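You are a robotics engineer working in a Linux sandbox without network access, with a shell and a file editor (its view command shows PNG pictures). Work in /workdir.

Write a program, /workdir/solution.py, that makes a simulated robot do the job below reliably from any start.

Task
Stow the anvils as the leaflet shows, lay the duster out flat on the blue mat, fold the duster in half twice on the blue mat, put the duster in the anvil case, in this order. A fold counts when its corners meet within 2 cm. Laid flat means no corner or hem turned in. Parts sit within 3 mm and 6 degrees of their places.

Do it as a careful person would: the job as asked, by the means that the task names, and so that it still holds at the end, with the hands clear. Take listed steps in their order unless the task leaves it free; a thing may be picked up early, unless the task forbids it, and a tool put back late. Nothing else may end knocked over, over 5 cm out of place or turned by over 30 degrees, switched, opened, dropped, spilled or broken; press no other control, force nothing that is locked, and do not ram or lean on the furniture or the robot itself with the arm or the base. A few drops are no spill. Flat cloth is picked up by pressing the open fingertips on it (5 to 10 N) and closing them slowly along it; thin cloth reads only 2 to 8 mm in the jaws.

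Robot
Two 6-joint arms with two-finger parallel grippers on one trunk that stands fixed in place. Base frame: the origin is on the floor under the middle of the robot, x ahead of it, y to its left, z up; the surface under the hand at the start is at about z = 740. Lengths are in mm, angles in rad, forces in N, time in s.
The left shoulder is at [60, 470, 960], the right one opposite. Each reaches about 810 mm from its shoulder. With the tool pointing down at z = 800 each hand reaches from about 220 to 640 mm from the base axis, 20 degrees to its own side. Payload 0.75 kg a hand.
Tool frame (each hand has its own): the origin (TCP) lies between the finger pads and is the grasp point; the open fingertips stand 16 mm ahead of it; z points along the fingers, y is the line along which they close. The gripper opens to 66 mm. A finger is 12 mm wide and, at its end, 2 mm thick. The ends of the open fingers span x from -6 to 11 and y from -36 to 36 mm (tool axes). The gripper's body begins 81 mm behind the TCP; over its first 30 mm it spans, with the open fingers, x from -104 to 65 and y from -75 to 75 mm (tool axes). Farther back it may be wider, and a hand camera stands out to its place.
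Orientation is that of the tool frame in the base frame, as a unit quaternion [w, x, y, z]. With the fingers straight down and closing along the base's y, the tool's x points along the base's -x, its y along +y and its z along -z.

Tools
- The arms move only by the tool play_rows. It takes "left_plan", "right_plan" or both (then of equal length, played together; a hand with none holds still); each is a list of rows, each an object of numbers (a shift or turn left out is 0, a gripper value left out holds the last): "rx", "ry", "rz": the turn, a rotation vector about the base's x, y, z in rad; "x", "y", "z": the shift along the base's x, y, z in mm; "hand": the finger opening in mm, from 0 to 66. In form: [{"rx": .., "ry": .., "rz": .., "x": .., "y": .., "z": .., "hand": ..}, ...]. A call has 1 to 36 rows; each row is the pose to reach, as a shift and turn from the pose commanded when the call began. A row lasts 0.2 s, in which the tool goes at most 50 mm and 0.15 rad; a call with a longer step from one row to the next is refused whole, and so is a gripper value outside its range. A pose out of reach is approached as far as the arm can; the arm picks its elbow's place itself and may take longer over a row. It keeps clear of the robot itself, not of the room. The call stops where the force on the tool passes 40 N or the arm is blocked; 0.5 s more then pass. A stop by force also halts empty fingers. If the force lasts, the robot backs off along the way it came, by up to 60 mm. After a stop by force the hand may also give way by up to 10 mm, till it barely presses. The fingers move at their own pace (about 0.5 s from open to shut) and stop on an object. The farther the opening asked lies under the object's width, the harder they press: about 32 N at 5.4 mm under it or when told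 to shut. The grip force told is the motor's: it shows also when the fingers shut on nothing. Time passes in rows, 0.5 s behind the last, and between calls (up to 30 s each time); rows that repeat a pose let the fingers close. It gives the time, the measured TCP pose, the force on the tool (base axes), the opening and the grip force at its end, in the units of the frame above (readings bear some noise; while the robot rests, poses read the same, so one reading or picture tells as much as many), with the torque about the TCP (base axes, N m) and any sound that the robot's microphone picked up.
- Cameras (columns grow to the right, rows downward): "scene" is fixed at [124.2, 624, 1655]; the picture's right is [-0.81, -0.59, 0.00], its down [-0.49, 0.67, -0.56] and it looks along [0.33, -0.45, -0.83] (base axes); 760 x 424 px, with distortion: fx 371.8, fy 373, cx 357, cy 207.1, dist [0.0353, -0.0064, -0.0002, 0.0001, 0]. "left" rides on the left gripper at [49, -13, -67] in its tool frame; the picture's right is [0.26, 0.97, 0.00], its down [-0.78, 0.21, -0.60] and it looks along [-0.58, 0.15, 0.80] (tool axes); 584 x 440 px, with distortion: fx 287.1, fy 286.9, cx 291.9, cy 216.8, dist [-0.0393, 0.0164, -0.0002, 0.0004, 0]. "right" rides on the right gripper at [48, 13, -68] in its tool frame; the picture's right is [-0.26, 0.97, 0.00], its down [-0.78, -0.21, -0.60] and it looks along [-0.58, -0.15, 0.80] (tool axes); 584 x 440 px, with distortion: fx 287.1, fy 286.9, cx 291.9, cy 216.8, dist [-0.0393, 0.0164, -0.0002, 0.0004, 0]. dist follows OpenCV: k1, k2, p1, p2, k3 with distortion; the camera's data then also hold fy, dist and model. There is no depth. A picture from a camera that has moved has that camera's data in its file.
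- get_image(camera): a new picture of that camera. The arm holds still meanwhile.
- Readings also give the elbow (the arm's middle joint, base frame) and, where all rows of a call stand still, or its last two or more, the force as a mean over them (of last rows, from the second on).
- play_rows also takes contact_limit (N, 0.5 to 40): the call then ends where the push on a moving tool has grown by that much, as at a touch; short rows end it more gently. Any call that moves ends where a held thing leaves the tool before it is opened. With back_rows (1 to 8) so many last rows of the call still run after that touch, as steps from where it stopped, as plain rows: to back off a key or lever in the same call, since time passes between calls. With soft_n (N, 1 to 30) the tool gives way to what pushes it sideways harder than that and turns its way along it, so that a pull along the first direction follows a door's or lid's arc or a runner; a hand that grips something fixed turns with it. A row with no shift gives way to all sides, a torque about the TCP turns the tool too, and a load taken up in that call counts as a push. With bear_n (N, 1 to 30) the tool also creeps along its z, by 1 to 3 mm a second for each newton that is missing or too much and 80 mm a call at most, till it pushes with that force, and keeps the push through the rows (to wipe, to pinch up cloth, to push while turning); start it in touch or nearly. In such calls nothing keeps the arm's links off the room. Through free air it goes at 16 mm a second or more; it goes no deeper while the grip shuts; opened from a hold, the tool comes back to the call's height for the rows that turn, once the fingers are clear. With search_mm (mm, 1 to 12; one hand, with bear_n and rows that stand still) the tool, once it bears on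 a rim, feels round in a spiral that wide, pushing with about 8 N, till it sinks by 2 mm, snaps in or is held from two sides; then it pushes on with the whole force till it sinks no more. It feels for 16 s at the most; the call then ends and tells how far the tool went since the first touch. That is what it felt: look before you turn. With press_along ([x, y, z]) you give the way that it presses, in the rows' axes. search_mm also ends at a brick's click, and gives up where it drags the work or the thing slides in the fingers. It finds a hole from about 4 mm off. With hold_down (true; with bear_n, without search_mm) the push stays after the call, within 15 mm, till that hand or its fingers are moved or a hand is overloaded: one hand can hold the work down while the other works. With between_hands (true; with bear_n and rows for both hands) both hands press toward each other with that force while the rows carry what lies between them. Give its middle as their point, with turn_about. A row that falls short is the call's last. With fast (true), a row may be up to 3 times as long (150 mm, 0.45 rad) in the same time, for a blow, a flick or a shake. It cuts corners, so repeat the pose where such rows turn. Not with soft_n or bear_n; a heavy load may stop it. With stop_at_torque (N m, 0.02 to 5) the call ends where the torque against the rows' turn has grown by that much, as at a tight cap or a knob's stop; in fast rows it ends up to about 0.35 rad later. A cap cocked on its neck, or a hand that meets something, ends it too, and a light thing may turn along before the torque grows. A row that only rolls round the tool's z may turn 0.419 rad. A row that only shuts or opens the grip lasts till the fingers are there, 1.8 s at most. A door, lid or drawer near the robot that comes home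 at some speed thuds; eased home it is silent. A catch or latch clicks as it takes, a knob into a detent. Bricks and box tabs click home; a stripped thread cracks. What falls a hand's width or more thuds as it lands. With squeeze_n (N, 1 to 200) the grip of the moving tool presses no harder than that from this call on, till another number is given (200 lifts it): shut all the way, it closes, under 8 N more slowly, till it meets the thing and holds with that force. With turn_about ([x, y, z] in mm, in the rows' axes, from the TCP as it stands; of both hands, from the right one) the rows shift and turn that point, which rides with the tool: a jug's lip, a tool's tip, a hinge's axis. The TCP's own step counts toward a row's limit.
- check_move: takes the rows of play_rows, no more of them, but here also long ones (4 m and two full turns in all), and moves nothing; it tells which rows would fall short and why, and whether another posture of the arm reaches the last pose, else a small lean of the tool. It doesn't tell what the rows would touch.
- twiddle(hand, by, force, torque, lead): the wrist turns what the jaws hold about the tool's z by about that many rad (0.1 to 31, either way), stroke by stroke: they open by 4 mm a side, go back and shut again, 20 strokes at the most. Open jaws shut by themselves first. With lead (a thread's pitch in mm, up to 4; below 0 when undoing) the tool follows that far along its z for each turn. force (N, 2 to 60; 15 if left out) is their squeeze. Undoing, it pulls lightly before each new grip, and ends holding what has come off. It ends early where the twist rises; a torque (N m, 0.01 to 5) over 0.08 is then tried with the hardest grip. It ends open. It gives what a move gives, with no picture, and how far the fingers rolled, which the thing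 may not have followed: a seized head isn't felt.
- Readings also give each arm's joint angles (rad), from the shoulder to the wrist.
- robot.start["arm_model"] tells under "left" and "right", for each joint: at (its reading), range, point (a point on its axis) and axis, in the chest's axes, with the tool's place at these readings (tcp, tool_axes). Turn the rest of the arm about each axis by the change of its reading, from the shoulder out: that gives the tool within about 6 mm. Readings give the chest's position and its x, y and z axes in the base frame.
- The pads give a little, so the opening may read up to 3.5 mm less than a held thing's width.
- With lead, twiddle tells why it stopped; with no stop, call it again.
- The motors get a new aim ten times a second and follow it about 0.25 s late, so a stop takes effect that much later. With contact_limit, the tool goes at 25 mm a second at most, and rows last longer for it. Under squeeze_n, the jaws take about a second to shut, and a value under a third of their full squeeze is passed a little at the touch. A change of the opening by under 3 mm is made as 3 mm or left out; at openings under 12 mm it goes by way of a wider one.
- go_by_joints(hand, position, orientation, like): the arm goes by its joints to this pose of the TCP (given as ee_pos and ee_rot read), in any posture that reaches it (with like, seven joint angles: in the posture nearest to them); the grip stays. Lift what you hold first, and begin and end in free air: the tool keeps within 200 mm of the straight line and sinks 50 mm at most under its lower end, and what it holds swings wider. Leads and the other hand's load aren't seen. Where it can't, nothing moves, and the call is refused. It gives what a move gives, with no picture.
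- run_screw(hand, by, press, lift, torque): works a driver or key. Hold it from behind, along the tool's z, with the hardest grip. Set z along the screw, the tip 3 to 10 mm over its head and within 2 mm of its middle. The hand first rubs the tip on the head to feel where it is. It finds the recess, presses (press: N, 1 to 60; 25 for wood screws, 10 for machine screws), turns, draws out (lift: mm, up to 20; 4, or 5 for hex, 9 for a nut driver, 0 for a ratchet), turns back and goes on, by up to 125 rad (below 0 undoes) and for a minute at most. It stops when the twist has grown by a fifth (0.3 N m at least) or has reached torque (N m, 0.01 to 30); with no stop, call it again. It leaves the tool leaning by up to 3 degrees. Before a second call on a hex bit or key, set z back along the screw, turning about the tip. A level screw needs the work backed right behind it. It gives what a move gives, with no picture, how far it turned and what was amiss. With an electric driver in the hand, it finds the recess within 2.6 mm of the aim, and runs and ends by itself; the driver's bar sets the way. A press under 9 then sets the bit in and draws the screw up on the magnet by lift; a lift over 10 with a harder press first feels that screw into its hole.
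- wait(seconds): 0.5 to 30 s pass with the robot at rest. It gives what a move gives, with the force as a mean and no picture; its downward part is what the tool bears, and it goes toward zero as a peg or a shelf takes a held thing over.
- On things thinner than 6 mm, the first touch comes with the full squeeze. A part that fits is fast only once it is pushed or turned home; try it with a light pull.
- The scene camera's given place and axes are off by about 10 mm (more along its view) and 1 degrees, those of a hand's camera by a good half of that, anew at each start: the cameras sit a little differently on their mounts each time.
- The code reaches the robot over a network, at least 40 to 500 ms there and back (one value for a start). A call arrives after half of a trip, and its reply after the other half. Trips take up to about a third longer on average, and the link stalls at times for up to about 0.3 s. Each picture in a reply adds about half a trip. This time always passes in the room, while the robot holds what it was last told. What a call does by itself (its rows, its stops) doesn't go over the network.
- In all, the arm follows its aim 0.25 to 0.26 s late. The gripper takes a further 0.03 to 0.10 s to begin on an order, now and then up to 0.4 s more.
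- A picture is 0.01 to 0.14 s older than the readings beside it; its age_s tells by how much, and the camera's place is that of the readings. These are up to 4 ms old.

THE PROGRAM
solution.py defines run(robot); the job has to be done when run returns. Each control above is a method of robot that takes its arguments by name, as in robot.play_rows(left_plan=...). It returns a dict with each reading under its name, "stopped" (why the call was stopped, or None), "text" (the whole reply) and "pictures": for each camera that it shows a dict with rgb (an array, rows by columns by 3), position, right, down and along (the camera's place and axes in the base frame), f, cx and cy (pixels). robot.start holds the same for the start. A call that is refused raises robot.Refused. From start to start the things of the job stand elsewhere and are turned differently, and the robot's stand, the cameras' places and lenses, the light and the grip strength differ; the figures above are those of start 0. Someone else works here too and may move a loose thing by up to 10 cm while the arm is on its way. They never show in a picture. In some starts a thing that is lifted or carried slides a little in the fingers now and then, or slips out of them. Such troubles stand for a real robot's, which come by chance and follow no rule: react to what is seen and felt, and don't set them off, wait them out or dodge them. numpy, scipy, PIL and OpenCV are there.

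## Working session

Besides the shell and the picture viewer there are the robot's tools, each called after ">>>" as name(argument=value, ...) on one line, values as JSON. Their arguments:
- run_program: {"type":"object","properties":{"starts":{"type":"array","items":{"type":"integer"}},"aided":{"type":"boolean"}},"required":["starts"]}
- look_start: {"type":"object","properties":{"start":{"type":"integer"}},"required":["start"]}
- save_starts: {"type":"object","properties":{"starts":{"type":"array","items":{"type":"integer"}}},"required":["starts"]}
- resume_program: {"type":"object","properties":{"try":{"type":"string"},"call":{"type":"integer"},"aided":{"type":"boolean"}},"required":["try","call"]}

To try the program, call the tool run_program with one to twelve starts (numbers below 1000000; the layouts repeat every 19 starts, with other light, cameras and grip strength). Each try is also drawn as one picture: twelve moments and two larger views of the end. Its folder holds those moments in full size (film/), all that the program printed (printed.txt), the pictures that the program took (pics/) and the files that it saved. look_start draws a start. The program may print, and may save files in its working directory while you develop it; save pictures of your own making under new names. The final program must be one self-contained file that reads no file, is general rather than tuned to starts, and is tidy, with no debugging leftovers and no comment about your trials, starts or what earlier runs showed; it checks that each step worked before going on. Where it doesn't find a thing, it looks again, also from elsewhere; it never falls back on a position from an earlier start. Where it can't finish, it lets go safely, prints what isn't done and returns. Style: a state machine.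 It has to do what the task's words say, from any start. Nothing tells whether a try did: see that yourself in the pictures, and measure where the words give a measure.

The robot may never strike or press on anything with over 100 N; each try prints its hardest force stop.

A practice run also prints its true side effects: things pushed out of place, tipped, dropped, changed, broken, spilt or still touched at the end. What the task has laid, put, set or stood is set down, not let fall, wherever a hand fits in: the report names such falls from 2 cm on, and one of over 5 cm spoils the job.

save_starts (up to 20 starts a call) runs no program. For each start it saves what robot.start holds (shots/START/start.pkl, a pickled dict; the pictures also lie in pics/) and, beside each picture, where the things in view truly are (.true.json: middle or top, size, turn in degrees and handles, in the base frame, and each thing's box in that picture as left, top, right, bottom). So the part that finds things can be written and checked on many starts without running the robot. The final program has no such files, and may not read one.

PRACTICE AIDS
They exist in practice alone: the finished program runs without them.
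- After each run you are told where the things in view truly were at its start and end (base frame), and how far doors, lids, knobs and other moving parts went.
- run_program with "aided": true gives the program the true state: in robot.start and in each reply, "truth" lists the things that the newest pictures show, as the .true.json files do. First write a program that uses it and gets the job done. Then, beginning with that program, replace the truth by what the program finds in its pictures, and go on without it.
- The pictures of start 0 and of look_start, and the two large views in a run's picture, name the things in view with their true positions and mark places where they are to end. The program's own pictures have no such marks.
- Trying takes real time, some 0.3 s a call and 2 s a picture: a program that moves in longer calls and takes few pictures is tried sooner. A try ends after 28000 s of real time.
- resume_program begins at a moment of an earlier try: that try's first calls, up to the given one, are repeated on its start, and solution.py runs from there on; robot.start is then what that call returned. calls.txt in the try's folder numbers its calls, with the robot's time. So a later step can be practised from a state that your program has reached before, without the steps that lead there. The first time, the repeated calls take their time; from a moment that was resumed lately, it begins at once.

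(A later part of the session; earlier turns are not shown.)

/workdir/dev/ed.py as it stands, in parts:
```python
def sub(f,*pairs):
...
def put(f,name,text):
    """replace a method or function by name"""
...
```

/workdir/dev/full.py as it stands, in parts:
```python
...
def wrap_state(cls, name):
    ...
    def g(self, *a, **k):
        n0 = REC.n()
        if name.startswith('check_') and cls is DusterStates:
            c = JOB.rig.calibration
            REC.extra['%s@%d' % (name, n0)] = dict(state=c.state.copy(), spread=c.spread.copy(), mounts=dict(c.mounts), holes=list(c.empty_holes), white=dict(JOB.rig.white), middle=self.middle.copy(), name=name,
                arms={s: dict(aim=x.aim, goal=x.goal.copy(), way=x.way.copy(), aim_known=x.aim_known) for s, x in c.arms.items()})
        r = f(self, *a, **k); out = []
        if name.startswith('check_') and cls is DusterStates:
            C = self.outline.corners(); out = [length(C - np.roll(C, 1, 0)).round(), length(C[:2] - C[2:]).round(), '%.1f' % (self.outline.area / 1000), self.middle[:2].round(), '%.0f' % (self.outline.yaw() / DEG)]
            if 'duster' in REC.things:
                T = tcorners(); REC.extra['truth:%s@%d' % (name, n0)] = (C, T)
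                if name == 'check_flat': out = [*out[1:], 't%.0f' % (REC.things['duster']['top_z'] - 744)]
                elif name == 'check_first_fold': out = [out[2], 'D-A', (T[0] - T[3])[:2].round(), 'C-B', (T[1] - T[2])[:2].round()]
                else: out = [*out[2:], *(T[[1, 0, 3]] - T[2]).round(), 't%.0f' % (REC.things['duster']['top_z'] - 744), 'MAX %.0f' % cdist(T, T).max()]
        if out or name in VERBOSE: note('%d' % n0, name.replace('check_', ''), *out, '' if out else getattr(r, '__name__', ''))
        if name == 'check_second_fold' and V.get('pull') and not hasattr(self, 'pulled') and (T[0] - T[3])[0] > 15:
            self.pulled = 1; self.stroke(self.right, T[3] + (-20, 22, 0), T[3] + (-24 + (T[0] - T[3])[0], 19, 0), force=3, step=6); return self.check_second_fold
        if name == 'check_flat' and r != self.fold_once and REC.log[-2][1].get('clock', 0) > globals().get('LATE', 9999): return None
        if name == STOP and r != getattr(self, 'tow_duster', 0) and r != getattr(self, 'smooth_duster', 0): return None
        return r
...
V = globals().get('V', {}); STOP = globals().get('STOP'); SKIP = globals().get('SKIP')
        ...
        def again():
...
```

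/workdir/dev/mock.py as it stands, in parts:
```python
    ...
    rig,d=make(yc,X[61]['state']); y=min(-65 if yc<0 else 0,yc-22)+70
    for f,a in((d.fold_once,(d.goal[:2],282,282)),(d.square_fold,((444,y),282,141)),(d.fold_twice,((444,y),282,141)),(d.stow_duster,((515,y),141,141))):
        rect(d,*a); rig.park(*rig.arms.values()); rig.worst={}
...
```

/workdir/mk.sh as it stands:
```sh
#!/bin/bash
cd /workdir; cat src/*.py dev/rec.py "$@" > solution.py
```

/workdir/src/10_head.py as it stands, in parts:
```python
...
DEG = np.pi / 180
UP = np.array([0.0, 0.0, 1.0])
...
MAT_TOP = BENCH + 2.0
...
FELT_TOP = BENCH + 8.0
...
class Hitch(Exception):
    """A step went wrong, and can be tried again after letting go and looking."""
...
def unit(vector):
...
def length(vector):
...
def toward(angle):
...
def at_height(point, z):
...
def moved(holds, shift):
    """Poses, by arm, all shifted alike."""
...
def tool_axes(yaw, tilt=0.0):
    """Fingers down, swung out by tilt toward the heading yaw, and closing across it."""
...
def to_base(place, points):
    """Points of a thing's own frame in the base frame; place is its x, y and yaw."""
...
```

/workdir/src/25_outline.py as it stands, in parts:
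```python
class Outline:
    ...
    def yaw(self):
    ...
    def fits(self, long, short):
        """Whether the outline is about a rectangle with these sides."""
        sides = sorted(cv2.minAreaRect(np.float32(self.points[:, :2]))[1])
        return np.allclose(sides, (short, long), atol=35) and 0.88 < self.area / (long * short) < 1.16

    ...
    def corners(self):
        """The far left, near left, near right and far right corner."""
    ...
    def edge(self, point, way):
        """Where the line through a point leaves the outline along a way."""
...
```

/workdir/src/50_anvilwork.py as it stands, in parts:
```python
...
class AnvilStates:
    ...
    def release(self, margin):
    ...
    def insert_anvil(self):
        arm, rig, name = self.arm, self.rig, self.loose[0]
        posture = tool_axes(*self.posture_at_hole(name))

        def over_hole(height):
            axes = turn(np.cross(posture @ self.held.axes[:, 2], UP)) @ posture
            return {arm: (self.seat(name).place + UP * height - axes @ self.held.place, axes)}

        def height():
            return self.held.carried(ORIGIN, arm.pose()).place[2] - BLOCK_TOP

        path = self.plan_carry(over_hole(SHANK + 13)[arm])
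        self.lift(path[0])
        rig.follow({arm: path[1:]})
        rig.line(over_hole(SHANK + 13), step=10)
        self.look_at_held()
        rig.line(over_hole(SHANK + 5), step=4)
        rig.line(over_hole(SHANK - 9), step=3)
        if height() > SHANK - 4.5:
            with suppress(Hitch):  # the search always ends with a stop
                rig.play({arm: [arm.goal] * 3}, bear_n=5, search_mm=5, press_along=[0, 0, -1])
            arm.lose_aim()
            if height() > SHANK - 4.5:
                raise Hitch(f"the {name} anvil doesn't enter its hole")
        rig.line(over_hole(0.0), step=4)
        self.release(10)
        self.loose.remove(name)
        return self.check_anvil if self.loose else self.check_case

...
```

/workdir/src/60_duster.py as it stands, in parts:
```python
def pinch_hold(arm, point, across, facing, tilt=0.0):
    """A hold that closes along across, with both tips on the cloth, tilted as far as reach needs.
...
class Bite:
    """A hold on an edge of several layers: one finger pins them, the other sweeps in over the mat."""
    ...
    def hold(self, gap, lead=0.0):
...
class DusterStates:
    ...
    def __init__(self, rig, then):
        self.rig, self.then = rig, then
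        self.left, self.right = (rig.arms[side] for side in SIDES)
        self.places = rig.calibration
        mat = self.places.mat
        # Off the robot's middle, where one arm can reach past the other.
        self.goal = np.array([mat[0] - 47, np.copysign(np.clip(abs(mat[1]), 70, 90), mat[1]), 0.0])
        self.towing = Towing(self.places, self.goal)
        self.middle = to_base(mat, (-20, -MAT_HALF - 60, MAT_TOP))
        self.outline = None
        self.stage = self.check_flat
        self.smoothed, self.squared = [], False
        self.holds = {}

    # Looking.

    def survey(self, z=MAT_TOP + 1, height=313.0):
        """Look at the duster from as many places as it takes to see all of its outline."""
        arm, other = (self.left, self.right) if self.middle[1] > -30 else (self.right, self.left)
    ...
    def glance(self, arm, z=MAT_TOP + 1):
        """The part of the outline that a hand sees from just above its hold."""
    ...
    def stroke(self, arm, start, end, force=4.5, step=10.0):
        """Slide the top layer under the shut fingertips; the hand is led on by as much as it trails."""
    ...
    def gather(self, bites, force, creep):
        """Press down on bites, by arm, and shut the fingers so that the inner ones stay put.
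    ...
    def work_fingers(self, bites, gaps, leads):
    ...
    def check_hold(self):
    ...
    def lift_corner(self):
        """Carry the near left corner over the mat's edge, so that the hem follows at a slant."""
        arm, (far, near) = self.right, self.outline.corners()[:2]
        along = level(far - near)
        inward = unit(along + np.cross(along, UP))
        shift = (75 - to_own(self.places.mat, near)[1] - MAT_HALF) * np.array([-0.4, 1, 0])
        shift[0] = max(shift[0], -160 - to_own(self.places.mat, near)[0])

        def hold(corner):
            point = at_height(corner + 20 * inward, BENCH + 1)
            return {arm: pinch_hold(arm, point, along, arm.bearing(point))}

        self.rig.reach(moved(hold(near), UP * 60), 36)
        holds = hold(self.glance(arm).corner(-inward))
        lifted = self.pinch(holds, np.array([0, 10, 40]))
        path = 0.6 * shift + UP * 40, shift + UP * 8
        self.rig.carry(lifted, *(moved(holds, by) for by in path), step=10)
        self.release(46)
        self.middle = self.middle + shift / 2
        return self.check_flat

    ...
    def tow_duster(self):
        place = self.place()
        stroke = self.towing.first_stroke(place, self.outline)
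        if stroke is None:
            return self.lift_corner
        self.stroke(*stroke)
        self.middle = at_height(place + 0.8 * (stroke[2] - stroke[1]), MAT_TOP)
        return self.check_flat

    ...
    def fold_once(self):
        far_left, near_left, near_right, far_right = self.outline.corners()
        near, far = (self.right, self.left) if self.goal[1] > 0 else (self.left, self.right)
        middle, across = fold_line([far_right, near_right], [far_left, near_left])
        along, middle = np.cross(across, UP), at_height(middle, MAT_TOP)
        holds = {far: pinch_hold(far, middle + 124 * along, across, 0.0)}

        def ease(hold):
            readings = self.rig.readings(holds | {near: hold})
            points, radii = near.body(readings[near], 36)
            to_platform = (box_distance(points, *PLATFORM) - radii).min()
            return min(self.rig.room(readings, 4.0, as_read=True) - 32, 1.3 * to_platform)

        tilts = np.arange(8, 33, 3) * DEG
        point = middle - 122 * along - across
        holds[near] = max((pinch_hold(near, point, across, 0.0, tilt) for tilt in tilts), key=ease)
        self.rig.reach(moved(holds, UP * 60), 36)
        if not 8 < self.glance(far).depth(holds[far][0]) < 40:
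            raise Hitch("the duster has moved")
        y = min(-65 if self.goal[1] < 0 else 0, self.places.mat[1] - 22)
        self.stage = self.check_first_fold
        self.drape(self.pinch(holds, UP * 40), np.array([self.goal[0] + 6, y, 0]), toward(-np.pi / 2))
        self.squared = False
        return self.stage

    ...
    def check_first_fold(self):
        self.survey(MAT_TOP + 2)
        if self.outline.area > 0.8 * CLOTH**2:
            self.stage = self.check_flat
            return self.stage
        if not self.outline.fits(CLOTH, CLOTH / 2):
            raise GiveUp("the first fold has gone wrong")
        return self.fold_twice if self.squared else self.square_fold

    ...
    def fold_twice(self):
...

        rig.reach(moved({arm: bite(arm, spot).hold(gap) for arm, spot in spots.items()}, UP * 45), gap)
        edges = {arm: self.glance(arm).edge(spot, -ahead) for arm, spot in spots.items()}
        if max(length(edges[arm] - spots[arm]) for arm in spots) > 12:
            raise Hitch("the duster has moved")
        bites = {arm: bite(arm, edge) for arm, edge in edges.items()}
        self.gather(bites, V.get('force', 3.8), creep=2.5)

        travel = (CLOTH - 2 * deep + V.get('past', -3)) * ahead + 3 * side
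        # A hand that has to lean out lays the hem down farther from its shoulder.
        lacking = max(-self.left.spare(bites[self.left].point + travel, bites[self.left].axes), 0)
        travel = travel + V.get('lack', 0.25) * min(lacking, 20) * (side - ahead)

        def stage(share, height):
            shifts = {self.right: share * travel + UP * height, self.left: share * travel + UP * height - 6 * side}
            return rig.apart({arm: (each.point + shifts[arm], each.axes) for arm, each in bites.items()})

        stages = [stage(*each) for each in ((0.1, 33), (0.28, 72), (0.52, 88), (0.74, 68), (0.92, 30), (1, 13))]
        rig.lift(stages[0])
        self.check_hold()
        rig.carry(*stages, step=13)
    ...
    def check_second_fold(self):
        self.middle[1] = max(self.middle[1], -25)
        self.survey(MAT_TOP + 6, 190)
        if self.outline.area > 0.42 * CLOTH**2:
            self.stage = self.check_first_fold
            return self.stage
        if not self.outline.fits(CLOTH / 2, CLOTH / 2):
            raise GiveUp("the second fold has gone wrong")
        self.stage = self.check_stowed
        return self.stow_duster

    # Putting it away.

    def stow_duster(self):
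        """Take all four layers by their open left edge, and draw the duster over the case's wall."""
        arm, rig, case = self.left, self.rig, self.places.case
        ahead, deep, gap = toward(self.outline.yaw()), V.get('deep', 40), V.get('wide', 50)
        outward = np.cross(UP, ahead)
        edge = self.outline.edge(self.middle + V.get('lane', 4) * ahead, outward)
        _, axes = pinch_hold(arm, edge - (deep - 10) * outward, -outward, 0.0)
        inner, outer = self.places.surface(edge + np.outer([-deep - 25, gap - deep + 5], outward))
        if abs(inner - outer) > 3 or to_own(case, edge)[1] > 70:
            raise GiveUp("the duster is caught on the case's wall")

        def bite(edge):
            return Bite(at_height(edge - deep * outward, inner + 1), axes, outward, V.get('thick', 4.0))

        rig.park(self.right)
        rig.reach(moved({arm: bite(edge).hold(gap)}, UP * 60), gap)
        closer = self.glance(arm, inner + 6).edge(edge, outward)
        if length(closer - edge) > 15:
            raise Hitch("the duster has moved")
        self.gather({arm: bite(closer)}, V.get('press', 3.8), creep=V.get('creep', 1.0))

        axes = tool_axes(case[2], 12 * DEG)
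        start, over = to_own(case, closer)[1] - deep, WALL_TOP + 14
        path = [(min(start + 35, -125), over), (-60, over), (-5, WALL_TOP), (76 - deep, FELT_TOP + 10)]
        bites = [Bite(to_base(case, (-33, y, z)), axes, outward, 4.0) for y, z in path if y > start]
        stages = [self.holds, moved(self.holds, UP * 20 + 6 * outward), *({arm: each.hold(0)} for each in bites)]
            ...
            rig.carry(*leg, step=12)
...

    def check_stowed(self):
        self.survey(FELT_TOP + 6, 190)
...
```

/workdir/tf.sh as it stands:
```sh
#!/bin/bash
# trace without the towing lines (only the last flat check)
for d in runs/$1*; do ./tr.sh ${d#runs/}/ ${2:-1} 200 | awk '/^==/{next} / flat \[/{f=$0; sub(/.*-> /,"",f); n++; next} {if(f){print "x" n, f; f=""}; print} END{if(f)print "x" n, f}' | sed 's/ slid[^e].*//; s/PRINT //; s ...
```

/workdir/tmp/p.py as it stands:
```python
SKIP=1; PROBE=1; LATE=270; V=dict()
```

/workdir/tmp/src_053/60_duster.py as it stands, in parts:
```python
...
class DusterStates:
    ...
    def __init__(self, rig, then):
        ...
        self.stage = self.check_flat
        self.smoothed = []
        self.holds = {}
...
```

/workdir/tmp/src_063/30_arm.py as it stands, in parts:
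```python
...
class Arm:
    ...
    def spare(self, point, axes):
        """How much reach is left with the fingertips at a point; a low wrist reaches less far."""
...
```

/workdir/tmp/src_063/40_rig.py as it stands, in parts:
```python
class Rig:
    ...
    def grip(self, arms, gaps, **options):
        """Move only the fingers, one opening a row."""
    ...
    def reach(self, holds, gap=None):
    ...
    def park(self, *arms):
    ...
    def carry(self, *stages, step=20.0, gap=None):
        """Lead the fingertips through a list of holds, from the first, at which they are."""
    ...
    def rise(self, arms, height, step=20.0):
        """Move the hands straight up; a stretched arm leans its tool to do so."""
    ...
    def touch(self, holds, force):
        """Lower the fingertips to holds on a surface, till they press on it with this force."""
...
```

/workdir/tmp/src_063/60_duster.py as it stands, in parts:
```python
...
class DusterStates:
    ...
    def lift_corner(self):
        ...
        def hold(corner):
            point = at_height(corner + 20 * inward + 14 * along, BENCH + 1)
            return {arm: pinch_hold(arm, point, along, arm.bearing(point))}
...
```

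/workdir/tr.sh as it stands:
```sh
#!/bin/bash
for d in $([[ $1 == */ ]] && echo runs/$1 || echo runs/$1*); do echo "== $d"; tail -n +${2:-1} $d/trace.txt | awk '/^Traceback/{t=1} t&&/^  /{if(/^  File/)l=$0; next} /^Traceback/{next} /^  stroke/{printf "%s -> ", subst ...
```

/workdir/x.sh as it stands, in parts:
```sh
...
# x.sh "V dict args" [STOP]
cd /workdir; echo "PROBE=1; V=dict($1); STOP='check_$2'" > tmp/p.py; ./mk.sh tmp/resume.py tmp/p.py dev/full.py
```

View /workdir/tmp/a.png

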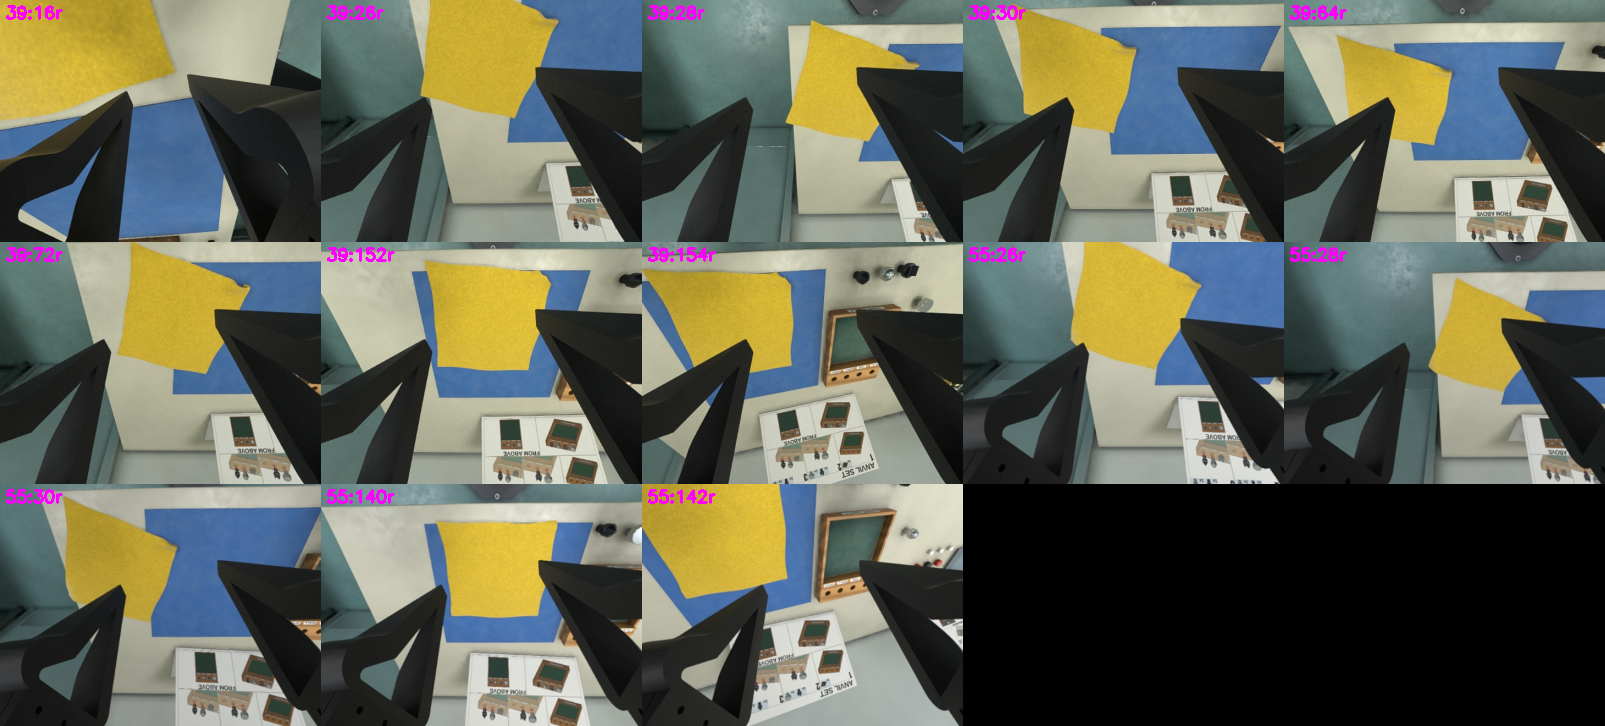

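```bash
cd /workdir; cp -r src tmp/src_065; cat > tmp/e.py <<'EOF'
import sys; sys.path.insert(0,'dev')
from ed import *
put('60','square_fold','')
sub('60','corner + 20 * inward,','corner + 20 * inward + 14 * along,',
'''        self.release(46)
''','''        self.holds = {}
        # Opened under pressure, the fingers draw the pinched ridge flat again.
        self.rig.touch(moved(holds, shift + UP), 5.0)
        self.rig.grip(holds, [14, 20, 26, 32, 38, 42])
        self.rig.rise(holds, 60)
''',
'''        self.stroke(*stroke)
        self.middle = at_height(place + 0.8 * (stroke[2] - stroke[1]), MAT_TOP)''','''        arm, start, end = stroke
        slack = 6.0 * (length(end - start) < 15)
        self.stroke(arm, start, end + slack * unit(end - start))
        self.middle = at_height(place + 0.8 * (end - start), MAT_TOP)''',
'''        self.squared = False
''','','self.smoothed, self.squared = [], False','self.smoothed = []','self.fold_twice if self.squared else self.square_fold','self.fold_twice',
'''        with suppress(Hitch):
            self.rig.grip(holds, [40])''','''        with suppress(Hitch):
            if holds:
                self.rig.grip(holds, [40])''',
'''        # A hand that has to lean out lays the hem down farther from its shoulder.
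        lacking = max(-self.left.spare(bites[self.left].point + travel, bites[self.left].axes), 0)
        travel = travel + V.get('lack', 0.25) * min(lacking, 20) * (side - ahead)
''','''        # A hand that has to lean out to reach twists its hold, which shifts the corners.
        leans = {arm: np.clip(-arm.spare(each.point + travel, each.axes) / 40, 0, 1) for arm, each in bites.items()}
        travel = travel - 7 * leans[self.left] * side - 7 * leans[self.right] * ahead
''',"V.get('past', -3)","V.get('past', -4)",
"V.get('lane', 4)","V.get('lane', 22)","V.get('thick', 4.0)","V.get('thick', 6.0)","V.get('press', 3.8)","V.get('press', 5.5)",
"rig.reach(moved({arm: bite(edge).hold(gap)}, UP * 60), gap)","rig.reach(moved({arm: bite(edge).hold(gap)}, UP * 45), gap)",
"(-33, y, z)","(-17, y, z)",
'''        return self.stow_duster

''','''        return self.stow_corner if V.get('corner', 0) else self.stow_duster

''',
'''    def check_stowed(self):''','''    def stow_corner(self):
        """Lift the duster by all four corners, and draw it into the case along its diagonal."""
        arm, rig, case = self.left, self.rig, self.places.case
        ahead, outward, side = (toward(self.outline.yaw() + angle * DEG) for angle in (0, 45, 90))
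        inside, deep, gap = self.middle + 45 * outward, V.get('deep', 52), 60
        corner = self.outline.edge(inside, ahead) + self.outline.edge(inside, side) - inside
        point = at_height(corner - deep * outward, MAT_TOP + 1)
        bite = Bite(*pinch_hold(arm, point, outward, 0.0), outward, V.get('thick', 6.0))
        rig.park(self.right)
        rig.reach(moved({arm: bite.hold(gap)}, UP * 45), gap)
        if length(self.glance(arm, MAT_TOP + 6).corner(outward) - corner) > 25:
            raise Hitch("the duster has moved")
        self.gather({arm: bite}, V.get('press', 5.5), creep=0.0)

        way = toward(case[2] + 45 * DEG)
        end = to_base(case, (-37, 0, FELT_TOP + 10)) + (102 - deep) * way
        last = Bite(end, tool_axes(case[2] - 45 * DEG, 5 * DEG), way, 4.0)
        rising = [moved(self.holds, UP * z - back * outward) for back, z in ((0, 0), (0, 25), (15, 85), (50, 140), (80, 178))]
        laying = [moved({arm: last.hold(0)}, UP * z - back * way) for back, z in ((240, 158), (160, 134), (100, 102), (45, 54), (0, 0))]
        for leg in (rising[:2], rising[1:] + laying[:1], laying):
            rig.carry(*leg, step=12)
            self.check_hold()
        self.middle, self.holds = to_base(case, (-37, 0, FELT_TOP)), {}
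        self.work_fingers({arm: last}, [14, 22, 30, 38, 46], Counter())
        rig.rise([arm], 90)
        return self.stage

    def check_stowed(self):''')
sub('25','atol=35) and 0.88 < self.area / (long * short) < 1.16','atol=40) and 0.82 < self.area / (long * short) < 1.18')
sub('dev/mock.py',"(d.square_fold,((444,y),282,141)),","(d.stow_corner,((515,y),141,141)),")
sub('dev/full.py',"        if name == STOP and","        if name == 'check_stowed' and globals().get('ONCE'): return None\n        if name == STOP and")
EOF
python tmp/e.py && python dev/mock.py | grep "stow\|HITCH"; echo "SKIP=1; ONCE=1; PROBE=1; LATE=230; V=dict(); VS={(0,1,2,5,10,13,16):dict(corner=1)}" > tmp/p.py; ./mk.sh tmp/p.py dev/full.py
```

```text
-125 stow_corner {'jump': -6, 'plat': 112, 'case': 12, 'anvil': 18, 'rise': -19, 'elbow': 36, 'wrist': 24, 'leaf': 112, 'room': 174}
-125 stow_duster {'jump': -9, 'plat': 113, 'case': 10, 'anvil': 57, 'rise': -19, 'elbow': 37, 'wrist': 28, 'leaf': 134, 'room': 265}
-75 stow_corner {'jump': -5, 'plat': 112, 'case': 12, 'anvil': 18, 'rise': -19, 'elbow': 35, 'wrist': 44, 'leaf': 112, 'room': 205}
-75 stow_duster {'jump': -11, 'plat': 123, 'case': 10, 'anvil': 73, 'rise': -20, 'elbow': 58, 'wrist': 20, 'leaf': 157, 'room': 281}
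-25 stow_corner {'jump': -6, 'plat': 112, 'case': 12, 'anvil': 18, 'rise': -19, 'elbow': 35, 'wrist': 53, 'leaf': 102, 'room': 228}
-25 stow_duster {'jump': -6, 'plat': 124, 'case': 10, 'anvil': 73, 'rise': -20, 'elbow': 57, 'wrist': 29, 'leaf': 150, 'room': 302}
25 stow_corner {'jump': -7, 'plat': 111, 'case': 12, 'anvil': 18, 'rise': -19, 'elbow': 36, 'wrist': 52, 'leaf': 84, 'room': 276}
25 stow_duster {'jump': -6, 'plat': 123, 'case': 10, 'anvil': 68, 'rise': -20, 'elbow': 52, 'wrist': 30, 'leaf': 101, 'room': 358}
```

>>> run_program(starts=[57,58,59,62,67,70,73,60,74,71,66,72], aided=true)

```text
start 57: the program ran to its end; ended at 376 s after 191 calls; force stops 0; side effects: none; picture: runs/066_start57/film.png
truly, at the start (base frame, mm): flat anvil middle [344.0, 333.0, 760.0], turned -102.0 degrees; vee anvil middle [315.0, 491.0, 763.0], turned 25.0 degrees; ball anvil middle [454.0, 552.0, 765.0], turned -93.0 degrees; spot anvil middle [284.0, 243.0, 767.0], turned -85.0 degrees; duster middle [484.0, -240.0, 741.0], its own corners [[300.0, -336.0, 741.0], [569.0, -420.0, 742.0], [658.0, -151.0, 743.0], [390.0, -67.0, 743.0]], 100% lying open; blue mat top [485.0, 25.0, 742.0], turned -90.0 degrees; anvil case top [488.0, 345.0, 748.0], turned -90.0 degrees; anvil case middle [525.0, 345.0, 760.0], turned -90.0 degrees
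truly, at the end (base frame, mm): flat anvil middle [344.0, 333.0, 760.0], turned -102.0 degrees; vee anvil middle [315.0, 491.0, 763.0], turned 25.0 degrees; ball anvil middle [454.0, 552.0, 765.0], turned -93.0 degrees; spot anvil middle [284.0, 243.0, 767.0], turned -85.0 degrees; duster middle [487.0, 326.0, 760.0], its own corners [[560.0, 425.0, 757.0], [474.0, 217.0, 778.0], [550.0, 398.0, 749.0], [560.0, 410.0, 753.0]], 28% lying open; blue mat top [485.0, 25.0, 742.0], turned -90.0 degrees; anvil case top [488.0, 345.0, 748.0], turned -90.0 degrees; anvil case middle [525.0, 345.0, 760.0], turned -90.0 degrees

start 58: the program ran to its end; ended at 416 s after 195 calls; force stops 0; side effects: none; picture: runs/066_start58/film.png
truly, at the start (base frame, mm): flat anvil middle [389.0, 484.0, 760.0], turned -168.0 degrees; vee anvil middle [293.0, 381.0, 763.0], turned -87.0 degrees; ball anvil middle [297.0, 320.0, 765.0], turned -93.0 degrees; spot anvil middle [302.0, 258.0, 767.0], turned 33.0 degrees; duster middle [490.0, -374.0, 734.0], its own corners [[356.0, -469.0, 668.0], [636.0, -470.0, 688.0], [619.0, -232.0, 741.0], [338.0, -255.0, 741.0]], 86% lying open; blue mat top [485.0, -25.0, 742.0], turned -90.0 degrees; anvil case top [488.0, 295.0, 748.0], turned -90.0 degrees; anvil case middle [525.0, 295.0, 760.0], turned -90.0 degrees
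truly, at the end (base frame, mm): flat anvil middle [389.0, 484.0, 760.0], turned -168.0 degrees; vee anvil middle [293.0, 381.0, 763.0], turned -87.0 degrees; ball anvil middle [297.0, 320.0, 765.0], turned -93.0 degrees; spot anvil middle [302.0, 258.0, 767.0], turned 33.0 degrees; duster middle [488.0, 308.0, 754.0], its own corners [[557.0, 353.0, 784.0], [553.0, 348.0, 749.0], [558.0, 345.0, 752.0], [559.0, 345.0, 754.0]], 26% lying open; blue mat top [485.0, -25.0, 742.0], turned -90.0 degrees; anvil case top [488.0, 295.0, 748.0], turned -90.0 degrees; anvil case middle [525.0, 295.0, 760.0], turned -90.0 degrees

start 59: the program ran to its end; ended at 301 s after 163 calls; force stops 0; side effects: none; picture: runs/066_start59/film.png
truly, at the start (base frame, mm): flat anvil middle [375.0, 476.0, 760.0], turned 47.0 degrees; vee anvil middle [310.0, 388.0, 763.0], turned 111.0 degrees; ball anvil middle [336.0, 327.0, 765.0], turned -101.0 degrees; spot anvil middle [309.0, 252.0, 767.0], turned 49.0 degrees; duster middle [557.0, -354.0, 739.0], its own corners [[395.0, -478.0, 727.0], [673.0, -474.0, 687.0], [713.0, -237.0, 741.0], [434.0, -202.0, 743.0]], 98% lying open; blue mat top [485.0, -25.0, 742.0], turned -90.0 degrees; anvil case top [488.0, 295.0, 748.0], turned -90.0 degrees; anvil case middle [525.0, 295.0, 760.0], turned -90.0 degrees
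truly, at the end (base frame, mm): flat anvil middle [375.0, 476.0, 760.0], turned 47.0 degrees; vee anvil middle [310.0, 388.0, 763.0], turned 111.0 degrees; ball anvil middle [336.0, 327.0, 765.0], turned -101.0 degrees; spot anvil middle [309.0, 252.0, 767.0], turned 49.0 degrees; duster middle [479.0, 294.0, 755.0], its own corners [[547.0, 355.0, 773.0], [530.0, 331.0, 749.0], [544.0, 348.0, 749.0], [555.0, 345.0, 759.0]], 26% lying open; blue mat top [485.0, -25.0, 742.0], turned -90.0 degrees; anvil case top [488.0, 295.0, 748.0], turned -90.0 degrees; anvil case middle [525.0, 295.0, 760.0], turned -90.0 degrees

start 62: the program ran to its end; ended at 293 s after 157 calls; force stops 0; side effects: none; picture: runs/066_start62/film.png
truly, at the start (base frame, mm): flat anvil middle [332.0, 170.0, 760.0], turned -62.0 degrees; vee anvil middle [402.0, 379.0, 763.0], turned 86.0 degrees; ball anvil middle [464.0, 398.0, 765.0], turned 91.0 degrees; spot anvil middle [292.0, 108.0, 767.0], turned -96.0 degrees; duster middle [427.0, -396.0, 741.0], its own corners [[284.0, -545.0, 741.0], [565.0, -540.0, 742.0], [565.0, -256.0, 743.0], [284.0, -261.0, 743.0]], 100% lying open; blue mat top [485.0, -125.0, 742.0], turned -90.0 degrees; anvil case top [488.0, 195.0, 748.0], turned -90.0 degrees; anvil case middle [525.0, 195.0, 760.0], turned -90.0 degrees
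truly, at the end (base frame, mm): flat anvil middle [332.0, 170.0, 760.0], turned -62.0 degrees; vee anvil middle [402.0, 379.0, 763.0], turned 86.0 degrees; ball anvil middle [464.0, 398.0, 765.0], turned 91.0 degrees; spot anvil middle [292.0, 108.0, 767.0], turned -96.0 degrees; duster middle [479.0, 208.0, 757.0], its own corners [[546.0, 229.0, 782.0], [542.0, 242.0, 749.0], [552.0, 243.0, 758.0], [558.0, 234.0, 753.0]], 25% lying open; blue mat top [485.0, -125.0, 742.0], turned -90.0 degrees; anvil case top [488.0, 195.0, 748.0], turned -90.0 degrees; anvil case middle [525.0, 195.0, 760.0], turned -90.0 degrees

start 67: the program ran to its end; ended at 299 s after 168 calls; force stops 0; side effects: none; picture: runs/066_start67/film.png
truly, at the start (base frame, mm): flat anvil middle [314.0, 291.0, 760.0], turned 90.0 degrees; vee anvil middle [487.0, 513.0, 763.0], turned -97.0 degrees; ball anvil middle [331.0, 349.0, 765.0], turned -163.0 degrees; spot anvil middle [402.0, 443.0, 767.0], turned 95.0 degrees; duster middle [520.0, -276.0, 741.0], its own corners [[395.0, -440.0, 741.0], [674.0, -403.0, 742.0], [641.0, -121.0, 743.0], [362.0, -158.0, 743.0]], 100% lying open; blue mat top [485.0, -25.0, 742.0], turned -90.0 degrees; anvil case top [488.0, 295.0, 748.0], turned -90.0 degrees; anvil case middle [525.0, 295.0, 760.0], turned -90.0 degrees
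truly, at the end (base frame, mm): flat anvil middle [314.0, 291.0, 760.0], turned 90.0 degrees; vee anvil middle [487.0, 513.0, 763.0], turned -97.0 degrees; ball anvil middle [331.0, 349.0, 765.0], turned -163.0 degrees; spot anvil middle [402.0, 443.0, 767.0], turned 95.0 degrees; duster middle [497.0, 308.0, 755.0], its own corners [[566.0, 360.0, 783.0], [551.0, 343.0, 749.0], [550.0, 351.0, 749.0], [555.0, 343.0, 749.0]], 26% lying open; blue mat top [485.0, -25.0, 742.0], turned -90.0 degrees; anvil case top [488.0, 295.0, 748.0], turned -90.0 degrees; anvil case middle [525.0, 295.0, 760.0], turned -90.0 degrees

start 70: the program ran to its end; ended at 377 s after 192 calls; force stops 0; side effects: none; picture: runs/066_start70/film.png
truly, at the start (base frame, mm): flat anvil middle [312.0, 223.0, 760.0], turned -93.0 degrees; vee anvil middle [310.0, 330.0, 763.0], turned 54.0 degrees; ball anvil middle [324.0, 406.0, 765.0], turned -50.0 degrees; spot anvil middle [292.0, 152.0, 767.0], turned -79.0 degrees; duster middle [540.0, -427.0, 734.0], its own corners [[354.0, -520.0, 733.0], [618.0, -519.0, 637.0], [718.0, -351.0, 741.0], [452.0, -257.0, 745.0]], 88% lying open; blue mat top [485.0, -75.0, 742.0], turned -90.0 degrees; anvil case top [488.0, 245.0, 748.0], turned -90.0 degrees; anvil case middle [525.0, 245.0, 760.0], turned -90.0 degrees
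truly, at the end (base frame, mm): flat anvil middle [312.0, 223.0, 760.0], turned -93.0 degrees; vee anvil middle [310.0, 330.0, 763.0], turned 54.0 degrees; ball anvil middle [324.0, 406.0, 765.0], turned -50.0 degrees; spot anvil middle [292.0, 152.0, 767.0], turned -79.0 degrees; duster middle [460.0, 215.0, 765.0], its own corners [[537.0, 271.0, 761.0], [470.0, 94.0, 743.0], [553.0, 274.0, 749.0], [534.0, 293.0, 770.0]], 27% lying open; blue mat top [485.0, -75.0, 742.0], turned -90.0 degrees; anvil case top [488.0, 245.0, 748.0], turned -90.0 degrees; anvil case middle [525.0, 245.0, 760.0], turned -90.0 degrees

start 73: the program ran to its end; ended at 250 s after 131 calls; force stops 0; side effects: none; picture: runs/066_start73/film.png
truly, at the start (base frame, mm): flat anvil middle [348.0, 309.0, 760.0], turned -92.0 degrees; vee anvil middle [470.0, 465.0, 763.0], turned -107.0 degrees; ball anvil middle [310.0, 400.0, 765.0], turned -49.0 degrees; spot anvil middle [354.0, 219.0, 767.0], turned -111.0 degrees; duster middle [484.0, -308.0, 741.0], its own corners [[316.0, -428.0, 741.0], [594.0, -475.0, 741.0], [645.0, -196.0, 743.0], [368.0, -149.0, 743.0]], 100% lying open; blue mat top [485.0, -25.0, 742.0], turned -90.0 degrees; anvil case top [488.0, 295.0, 748.0], turned -90.0 degrees; anvil case middle [525.0, 295.0, 760.0], turned -90.0 degrees
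truly, at the end (base frame, mm): flat anvil middle [348.0, 309.0, 760.0], turned -92.0 degrees; vee anvil middle [470.0, 465.0, 763.0], turned -107.0 degrees; ball anvil middle [310.0, 400.0, 765.0], turned -49.0 degrees; spot anvil middle [354.0, 219.0, 767.0], turned -111.0 degrees; duster middle [445.0, -52.0, 743.0], its own corners [[300.0, -199.0, 743.0], [580.0, -198.0, 744.0], [584.0, 86.0, 743.0], [303.0, 84.0, 743.0]], 100% lying open; blue mat top [485.0, -25.0, 742.0], turned -90.0 degrees; anvil case top [488.0, 295.0, 748.0], turned -90.0 degrees; anvil case middle [525.0, 295.0, 760.0], turned -90.0 degrees

start 60: the program ran to its end; ended at 259 s after 147 calls; force stops 0; side effects: none; picture: runs/066_start60/film.png
truly, at the start (base frame, mm): flat anvil middle [303.0, 350.0, 760.0], turned -96.0 degrees; vee anvil middle [337.0, 555.0, 763.0], turned -157.0 degrees; ball anvil middle [510.0, 568.0, 765.0], turned 74.0 degrees; spot anvil middle [321.0, 433.0, 767.0], turned -15.0 degrees; duster middle [546.0, -207.0, 741.0], its own corners [[472.0, -396.0, 723.0], [729.0, -286.0, 742.0], [618.0, -25.0, 743.0], [361.0, -139.0, 741.0]], 100% lying open; blue mat top [485.0, 75.0, 742.0], turned -90.0 degrees; anvil case top [488.0, 395.0, 748.0], turned -90.0 degrees; anvil case middle [525.0, 395.0, 760.0], turned -90.0 degrees
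truly, at the end (base frame, mm): flat anvil middle [303.0, 350.0, 760.0], turned -96.0 degrees; vee anvil middle [337.0, 555.0, 763.0], turned -157.0 degrees; ball anvil middle [510.0, 568.0, 765.0], turned 74.0 degrees; spot anvil middle [321.0, 433.0, 767.0], turned -15.0 degrees; duster middle [489.0, 397.0, 754.0], its own corners [[538.0, 472.0, 773.0], [544.0, 469.0, 749.0], [542.0, 470.0, 751.0], [542.0, 467.0, 759.0]], 26% lying open; anvil case top [488.0, 395.0, 748.0], turned -90.0 degrees; anvil case middle [525.0, 395.0, 760.0], turned -90.0 degrees

start 74: the program ran to its end; ended at 350 s after 193 calls; force stops 0; side effects: none; picture: runs/066_start74/film.png
truly, at the start (base frame, mm): flat anvil middle [307.0, 267.0, 760.0], turned -108.0 degrees; vee anvil middle [317.0, 395.0, 763.0], turned 34.0 degrees; ball anvil middle [460.0, 499.0, 765.0], turned -53.0 degrees; spot anvil middle [298.0, 194.0, 767.0], turned 86.0 degrees; duster middle [494.0, -379.0, 733.0], its own corners [[318.0, -471.0, 713.0], [590.0, -468.0, 644.0], [664.0, -286.0, 741.0], [390.0, -219.0, 744.0]], 86% lying open; blue mat top [485.0, -25.0, 742.0], turned -90.0 degrees; anvil case top [488.0, 295.0, 748.0], turned -90.0 degrees; anvil case middle [525.0, 295.0, 760.0], turned -90.0 degrees
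truly, at the end (base frame, mm): flat anvil middle [307.0, 267.0, 760.0], turned -108.0 degrees; vee anvil middle [317.0, 395.0, 763.0], turned 34.0 degrees; ball anvil middle [460.0, 499.0, 765.0], turned -53.0 degrees; spot anvil middle [298.0, 194.0, 767.0], turned 86.0 degrees; duster middle [479.0, 305.0, 758.0], its own corners [[553.0, 360.0, 761.0], [542.0, 364.0, 749.0], [541.0, 366.0, 750.0], [551.0, 362.0, 754.0]], 24% lying open; blue mat top [485.0, -25.0, 742.0], turned -90.0 degrees; anvil case top [488.0, 295.0, 748.0], turned -90.0 degrees; anvil case middle [525.0, 295.0, 760.0], turned -90.0 degrees

start 71: the program ran to its end; ended at 315 s after 149 calls; force stops 0; side effects: none; picture: runs/066_start71/film.png
truly, at the start (base frame, mm): flat anvil middle [290.0, 165.0, 760.0], turned -98.0 degrees; vee anvil middle [392.0, 418.0, 763.0], turned 86.0 degrees; ball anvil middle [300.0, 245.0, 765.0], turned -101.0 degrees; spot anvil middle [346.0, 164.0, 767.0], turned -105.0 degrees; duster middle [553.0, -424.0, 740.0], its own corners [[365.0, -511.0, 741.0], [629.0, -587.0, 703.0], [732.0, -344.0, 741.0], [468.0, -247.0, 743.0]], 100% lying open; blue mat top [485.0, -125.0, 742.0], turned -90.0 degrees; anvil case top [488.0, 195.0, 748.0], turned -90.0 degrees; anvil case middle [525.0, 195.0, 760.0], turned -90.0 degrees
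truly, at the end (base frame, mm): flat anvil middle [290.0, 165.0, 760.0], turned -98.0 degrees; vee anvil middle [392.0, 418.0, 763.0], turned 86.0 degrees; ball anvil middle [300.0, 245.0, 765.0], turned -101.0 degrees; spot anvil middle [346.0, 164.0, 767.0], turned -105.0 degrees; duster middle [522.0, 115.0, 764.0], its own corners [[535.0, 249.0, 762.0], [529.0, 38.0, 743.0], [535.0, 53.0, 743.0], [533.0, 245.0, 756.0]], 27% lying open; blue mat top [485.0, -125.0, 742.0], turned -90.0 degrees; anvil case top [488.0, 195.0, 748.0], turned -90.0 degrees; anvil case middle [525.0, 195.0, 760.0], turned -90.0 degrees

start 66: the program ran to its end; ended at 243 s after 106 calls; force stops 0; side effects: none; picture: runs/066_start66/film.png
truly, at the start (base frame, mm): flat anvil middle [342.0, 278.0, 760.0], turned -99.0 degrees; vee anvil middle [309.0, 382.0, 763.0], turned 5.0 degrees; ball anvil middle [470.0, 454.0, 765.0], turned 21.0 degrees; spot anvil middle [347.0, 214.0, 767.0], turned -99.0 degrees; duster middle [445.0, -344.0, 740.0], its own corners [[287.0, -476.0, 734.0], [566.0, -481.0, 705.0], [597.0, -221.0, 744.0], [317.0, -195.0, 743.0]], 100% lying open; blue mat top [485.0, -25.0, 742.0], turned -90.0 degrees; anvil case top [488.0, 295.0, 748.0], turned -90.0 degrees; anvil case middle [525.0, 295.0, 760.0], turned -90.0 degrees
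truly, at the end (base frame, mm): flat anvil middle [342.0, 278.0, 760.0], turned -99.0 degrees; vee anvil middle [309.0, 382.0, 763.0], turned 5.0 degrees; ball anvil middle [470.0, 454.0, 765.0], turned 21.0 degrees; spot anvil middle [347.0, 214.0, 767.0], turned -99.0 degrees; duster middle [420.0, -41.0, 743.0], its own corners [[268.0, -179.0, 742.0], [548.0, -195.0, 744.0], [566.0, 87.0, 743.0], [287.0, 103.0, 743.0]], 100% lying open; blue mat top [485.0, -25.0, 742.0], turned -90.0 degrees; anvil case top [488.0, 295.0, 748.0], turned -90.0 degrees; anvil case middle [525.0, 295.0, 760.0], turned -90.0 degrees

start 72: the program ran to its end; ended at 308 s after 169 calls; force stops 0; side effects: none; picture: runs/066_start72/film.png
truly, at the start (base frame, mm): flat anvil middle [382.0, 478.0, 760.0], turned -124.0 degrees; vee anvil middle [306.0, 382.0, 763.0], turned -98.0 degrees; ball anvil middle [312.0, 297.0, 765.0], turned -10.0 degrees; spot anvil middle [345.0, 242.0, 767.0], turned -94.0 degrees; duster middle [437.0, -294.0, 741.0], its own corners [[254.0, -390.0, 741.0], [523.0, -475.0, 741.0], [613.0, -206.0, 743.0], [344.0, -121.0, 743.0]], 100% lying open; blue mat top [485.0, -25.0, 742.0], turned -90.0 degrees; anvil case top [488.0, 295.0, 748.0], turned -90.0 degrees; anvil case middle [525.0, 295.0, 760.0], turned -90.0 degrees
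truly, at the end (base frame, mm): flat anvil middle [382.0, 478.0, 760.0], turned -124.0 degrees; vee anvil middle [306.0, 382.0, 763.0], turned -98.0 degrees; ball anvil middle [312.0, 297.0, 765.0], turned -10.0 degrees; spot anvil middle [345.0, 242.0, 767.0], turned -94.0 degrees; duster middle [482.0, 300.0, 757.0], its own corners [[557.0, 353.0, 765.0], [553.0, 353.0, 749.0], [557.0, 354.0, 750.0], [557.0, 349.0, 753.0]], 25% lying open; blue mat top [485.0, -25.0, 742.0], turned -90.0 degrees; anvil case top [488.0, 295.0, 748.0], turned -90.0 degrees; anvil case middle [525.0, 295.0, 760.0], turned -90.0 degrees
```

```bash
cd /workdir; ./tf.sh 066 1 100 | grep -v freed
```

```text
layout 0 corner=1
x8 100 flat [397 396] 76.3 [444 72] 0 t0 
 flip 2.2/24 2.2/19 DA-R [-261 -13 -127] [-262 0 -138] CB-R [16 1] [19 4]
119 first 38.4 D-A [3 3] C-B [0 -5] 
 flip 7.9/26 5.8/19 DA-R [-4 -15 11] [-3 -15 -5] CB-R [40 -22] [42 -18]
155 second 18.5 [529 57] 3 [-2 -4 1] [5 0 12] [-1 -9 14] t28 MAX 17 
 pinched 3.7 [-31 15] [-27 9] [-43 -0]
 hangs 3.7 [-8 12] [-3 7] [-20 -3]
 hangs 3.7 [-89 18] [-83 17] [-99 6]
 hangs 3.7 [62 -167] [67 -167] [53 -179]
 [190] Stopped: the duster has come unfolded Not done: putting the duster in the case.
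190 let_go check_stowed
layout 1 corner=1
x1 9 flat [350 362] 62.3 [491 -354] 1 t1 
14 lift_corner check_flat
x4 47 flat [396 340] 69.4 [460 -213] -13 t24 
r [-111 120] 90@124 -> 51 smooth_duster check_flat
x10 107 flat [398 394] 76.1 [440 -71] -1 t3 
127 first 38.1 D-A [9 5] C-B [3 1] 
 flip 6.2/15 3.5/8 DA-R [2 -13 22] [-4 -19 -4] CB-R [38 -21] [37 -21]
162 second 18.4 [520 -7] 2 [1 -1 2] [-1 5 3] [-9 -0 16] t24 MAX 18 
 pinched 5.1 [-2 4] [-0 5] [6 -11]
 hangs 5.1 [-2 1] [-0 3] [7 -13]
 hangs 4.9 [-1 3] [2 5] [14 2]
 pinched 4.9 [-1 3] [1 5] [14 1]
192 stowed 19.6 [501 306] -15 [5 3 3] [6 3 5] [4 -5 35] t40 MAX 36 
layout 2 corner=1
x6 73 flat [396 394] 76.0 [433 -64] -0 t0 
96 first 38.1 D-A [4 4] C-B [2 -3] 
 flip 3.0/34 3.6/33 DA-R [-2 -11 2] [-3 -15 -5] CB-R [34 -25] [36 -19]
131 second 18.3 [517 -2] 0 [-2 -6 1] [3 1 15] [0 3 15] t23 MAX 17 
 pinched 4.2 [-5 -4] [-1 -9] [-6 -14]
 pinched 4.0 [-5 -5] [-1 -9] [-6 -15]
 hangs 4.0 [-4 -4] [2 -5] [-1 -7]
 pinched 4.0 [-4 -4] [2 -5] [-1 -7]
160 stowed 19.6 [477 294] -10 [14 -17 0] [25 -14 10] [17 -24 24] t34 MAX 38 
layout 3
x5 61 flat [400 396] 76.5 [443 70] -1 t0 
 flip 2.5/4 2.2/22 DA-R [-261 -17 -128] [-263 -3 -139] CB-R [17 5] [18 8]
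83 first 38.6 D-A [4 3] C-B [3 -3] 
 flip 4.0/22 8.3/14 DA-R [-5 -16 8] [-1 -19 -5] CB-R [44 -23] [42 -20]
119 second 18.7 [513 57] 1 [2 -3 2] [-5 2 11] [-12 -6 14] t22 MAX 19 
 pinched 6.8 [2 0] [-2 -2] [-4 -5]
 pinched 6.8 [2 -1] [-3 -2] [-2 -5]
 pinched 7.0 [2 0] [-3 -0] [-4 -2]
142 stowed 19.3 [489 395] 10 [-2 -1 2] [-2 2 10] [-6 -3 24] t30 MAX 25 
layout 5 corner=1
x7 74 flat [399 392] 75.9 [441 -84] 0 t4 
94 first 38.4 D-A [4 6] C-B [2 -3] 
 flip 8.8/21 8.4/26 DA-R [-11 -9 20] [-2 -4 -7] CB-R [37 -30] [35 -27]
126 second 18.9 [521 -95] -0 [2 -3 2] [4 5 6] [-0 12 15] t28 MAX 20 
 pinched 4.4 [0 -3] [8 3] [-3 5]
 hangs 4.4 [1 -3] [9 4] [-1 7]
 hangs 4.4 [5 3] [10 10] [12 24]
 pinched 4.4 [5 4] [11 10] [11 24]
154 stowed 18.0 [484 206] -26 [10 -1 9] [16 8 4] [4 13 33] t38 MAX 36 
layout 9
x9 98 flat [398 396] 76.4 [418 -51] -4 t0 
layout 10 corner=1
x7 78 flat [398 397] 76.2 [438 -66] -1 t0 
101 first 38.6 D-A [3 4] C-B [2 -3] 
 flip 3.2/5 2.9/33 DA-R [-0 -20 21] [-3 -21 -6] CB-R [33 -23] [35 -20]
136 second 18.2 [518 -7] 0 [-1 -3 1] [3 -3 4] [-3 -2 15] t22 MAX 15 
 pinched 4.7 [-7 3] [-2 4] [-1 -17]
 pinched 4.3 [-3 -1] [2 1] [5 -20]
 hangs 4.3 [-2 2] [3 6] [13 -2]
 pinched 4.3 [-3 3] [3 6] [12 -1]
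165 stowed 19.6 [502 315] -11 [-1 -8 0] [4 -0 0] [15 -17 34] t39 MAX 41 
layout 13 corner=1
x9 98 flat [396 394] 76.0 [439 -67] 0 t0 
122 first 41.2 D-A [16 -26] C-B [14 -3] 
 flip 3.8/10 2.0/10 DA-R [-1 -30 11] [-56 74 -11] CB-R [48 -21] [35 -18]
158 second 20.7 [516 -31] 1 [14 -3 0] [-11 -22 5] [-2 5 7] t21 MAX 32 
 pinched 3.1 [6 3] [-22 9] [-3 12]
 pinched 2.6 [11 2] [-17 3] [3 11]
 hangs 2.6 [-85 -15] [-110 -18] [-104 -4]
 pinched 2.9 [82 -181] [58 -189] [68 -177]
 [191] Stopped: the duster has come unfolded Not done: putting the duster in the case.
191 let_go check_stowed
layout 14
x6 62 flat [401 391] 75.8 [442 -93] 0 t4 
83 first 38.4 D-A [2 8] C-B [1 -3] 
 flip 7.2/16 9.4/24 DA-R [-10 -8 14] [-9 -19 -11] CB-R [34 -30] [35 -27]
117 second 19.3 [523 -95] -1 [0 -3 2] [10 11 6] [8 8 13] t25 MAX 18 
 pinched 2.9 [-19 -3] [-13 13] [-12 12]
 hangs 2.9 [-4 -7] [-2 15] [-2 14]
 pinched 2.9 [6 -15] [-1 -201] [1 -199]
 [148] Stopped: the duster has come unfolded Not done: putting the duster in the case.
148 let_go check_stowed
layout 15
x2 22 flat [399 374] 72.5 [472 -219] -21 t21 
r [-122 122] 52@118 -> 28 smooth_duster check_flat
x7 87 flat [396 395] 75.7 [441 -61] -2 t1 
108 first 38.2 D-A [5 3] C-B [3 -2] 
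 flip 5.8/20 8.7/33 DA-R [-5 -15 11] [-7 -20 -7] CB-R [39 -21] [36 -19]
141 second 18.2 [518 -9] 0 [3 -2 2] [0 3 6] [-5 -1 14] t22 MAX 15 
 pinched 7.7 [3 -2] [2 -0] [-6 10]
 hangs 7.3 [2 -1] [-1 -2] [-12 11]
 hangs 7.1 [3 -1] [3 -1] [3 16]
165 stowed 18.5 [483 304] -13 [4 -1 1] [4 4 4] [4 -0 16] t37 MAX 16 
layout 16 corner=1
x12 126 flat [401 395] 76.4 [449 -54] -0 t1 
layout 17
x1 9 flat [379 337] 61.8 [502 -345] -11 t1 
14 lift_corner check_flat
x8 106 flat [393 395] 75.2 [436 -56] -3 t4 
129 first 38.4 D-A [6 1] C-B [1 -3] 
 flip 3.0/33 3.4/12 DA-R [-2 -20 20] [-3 -18 -5] CB-R [36 -23] [36 -20]
164 second 18.2 [527 -4] 0 [-1 -3 1] [4 -2 8] [2 2 14] t28 MAX 14 
 pinched 7.8 [-1 -1] [4 -6] [6 -2]
 hangs 7.4 [-2 -2] [3 -8] [2 9]
 hangs 7.4 [-0 -1] [7 -5] [15 11]
189 stowed 17.5 [484 308] -10 [-1 -2 1] [9 2 5] [11 4 12] t38 MAX 17 
```

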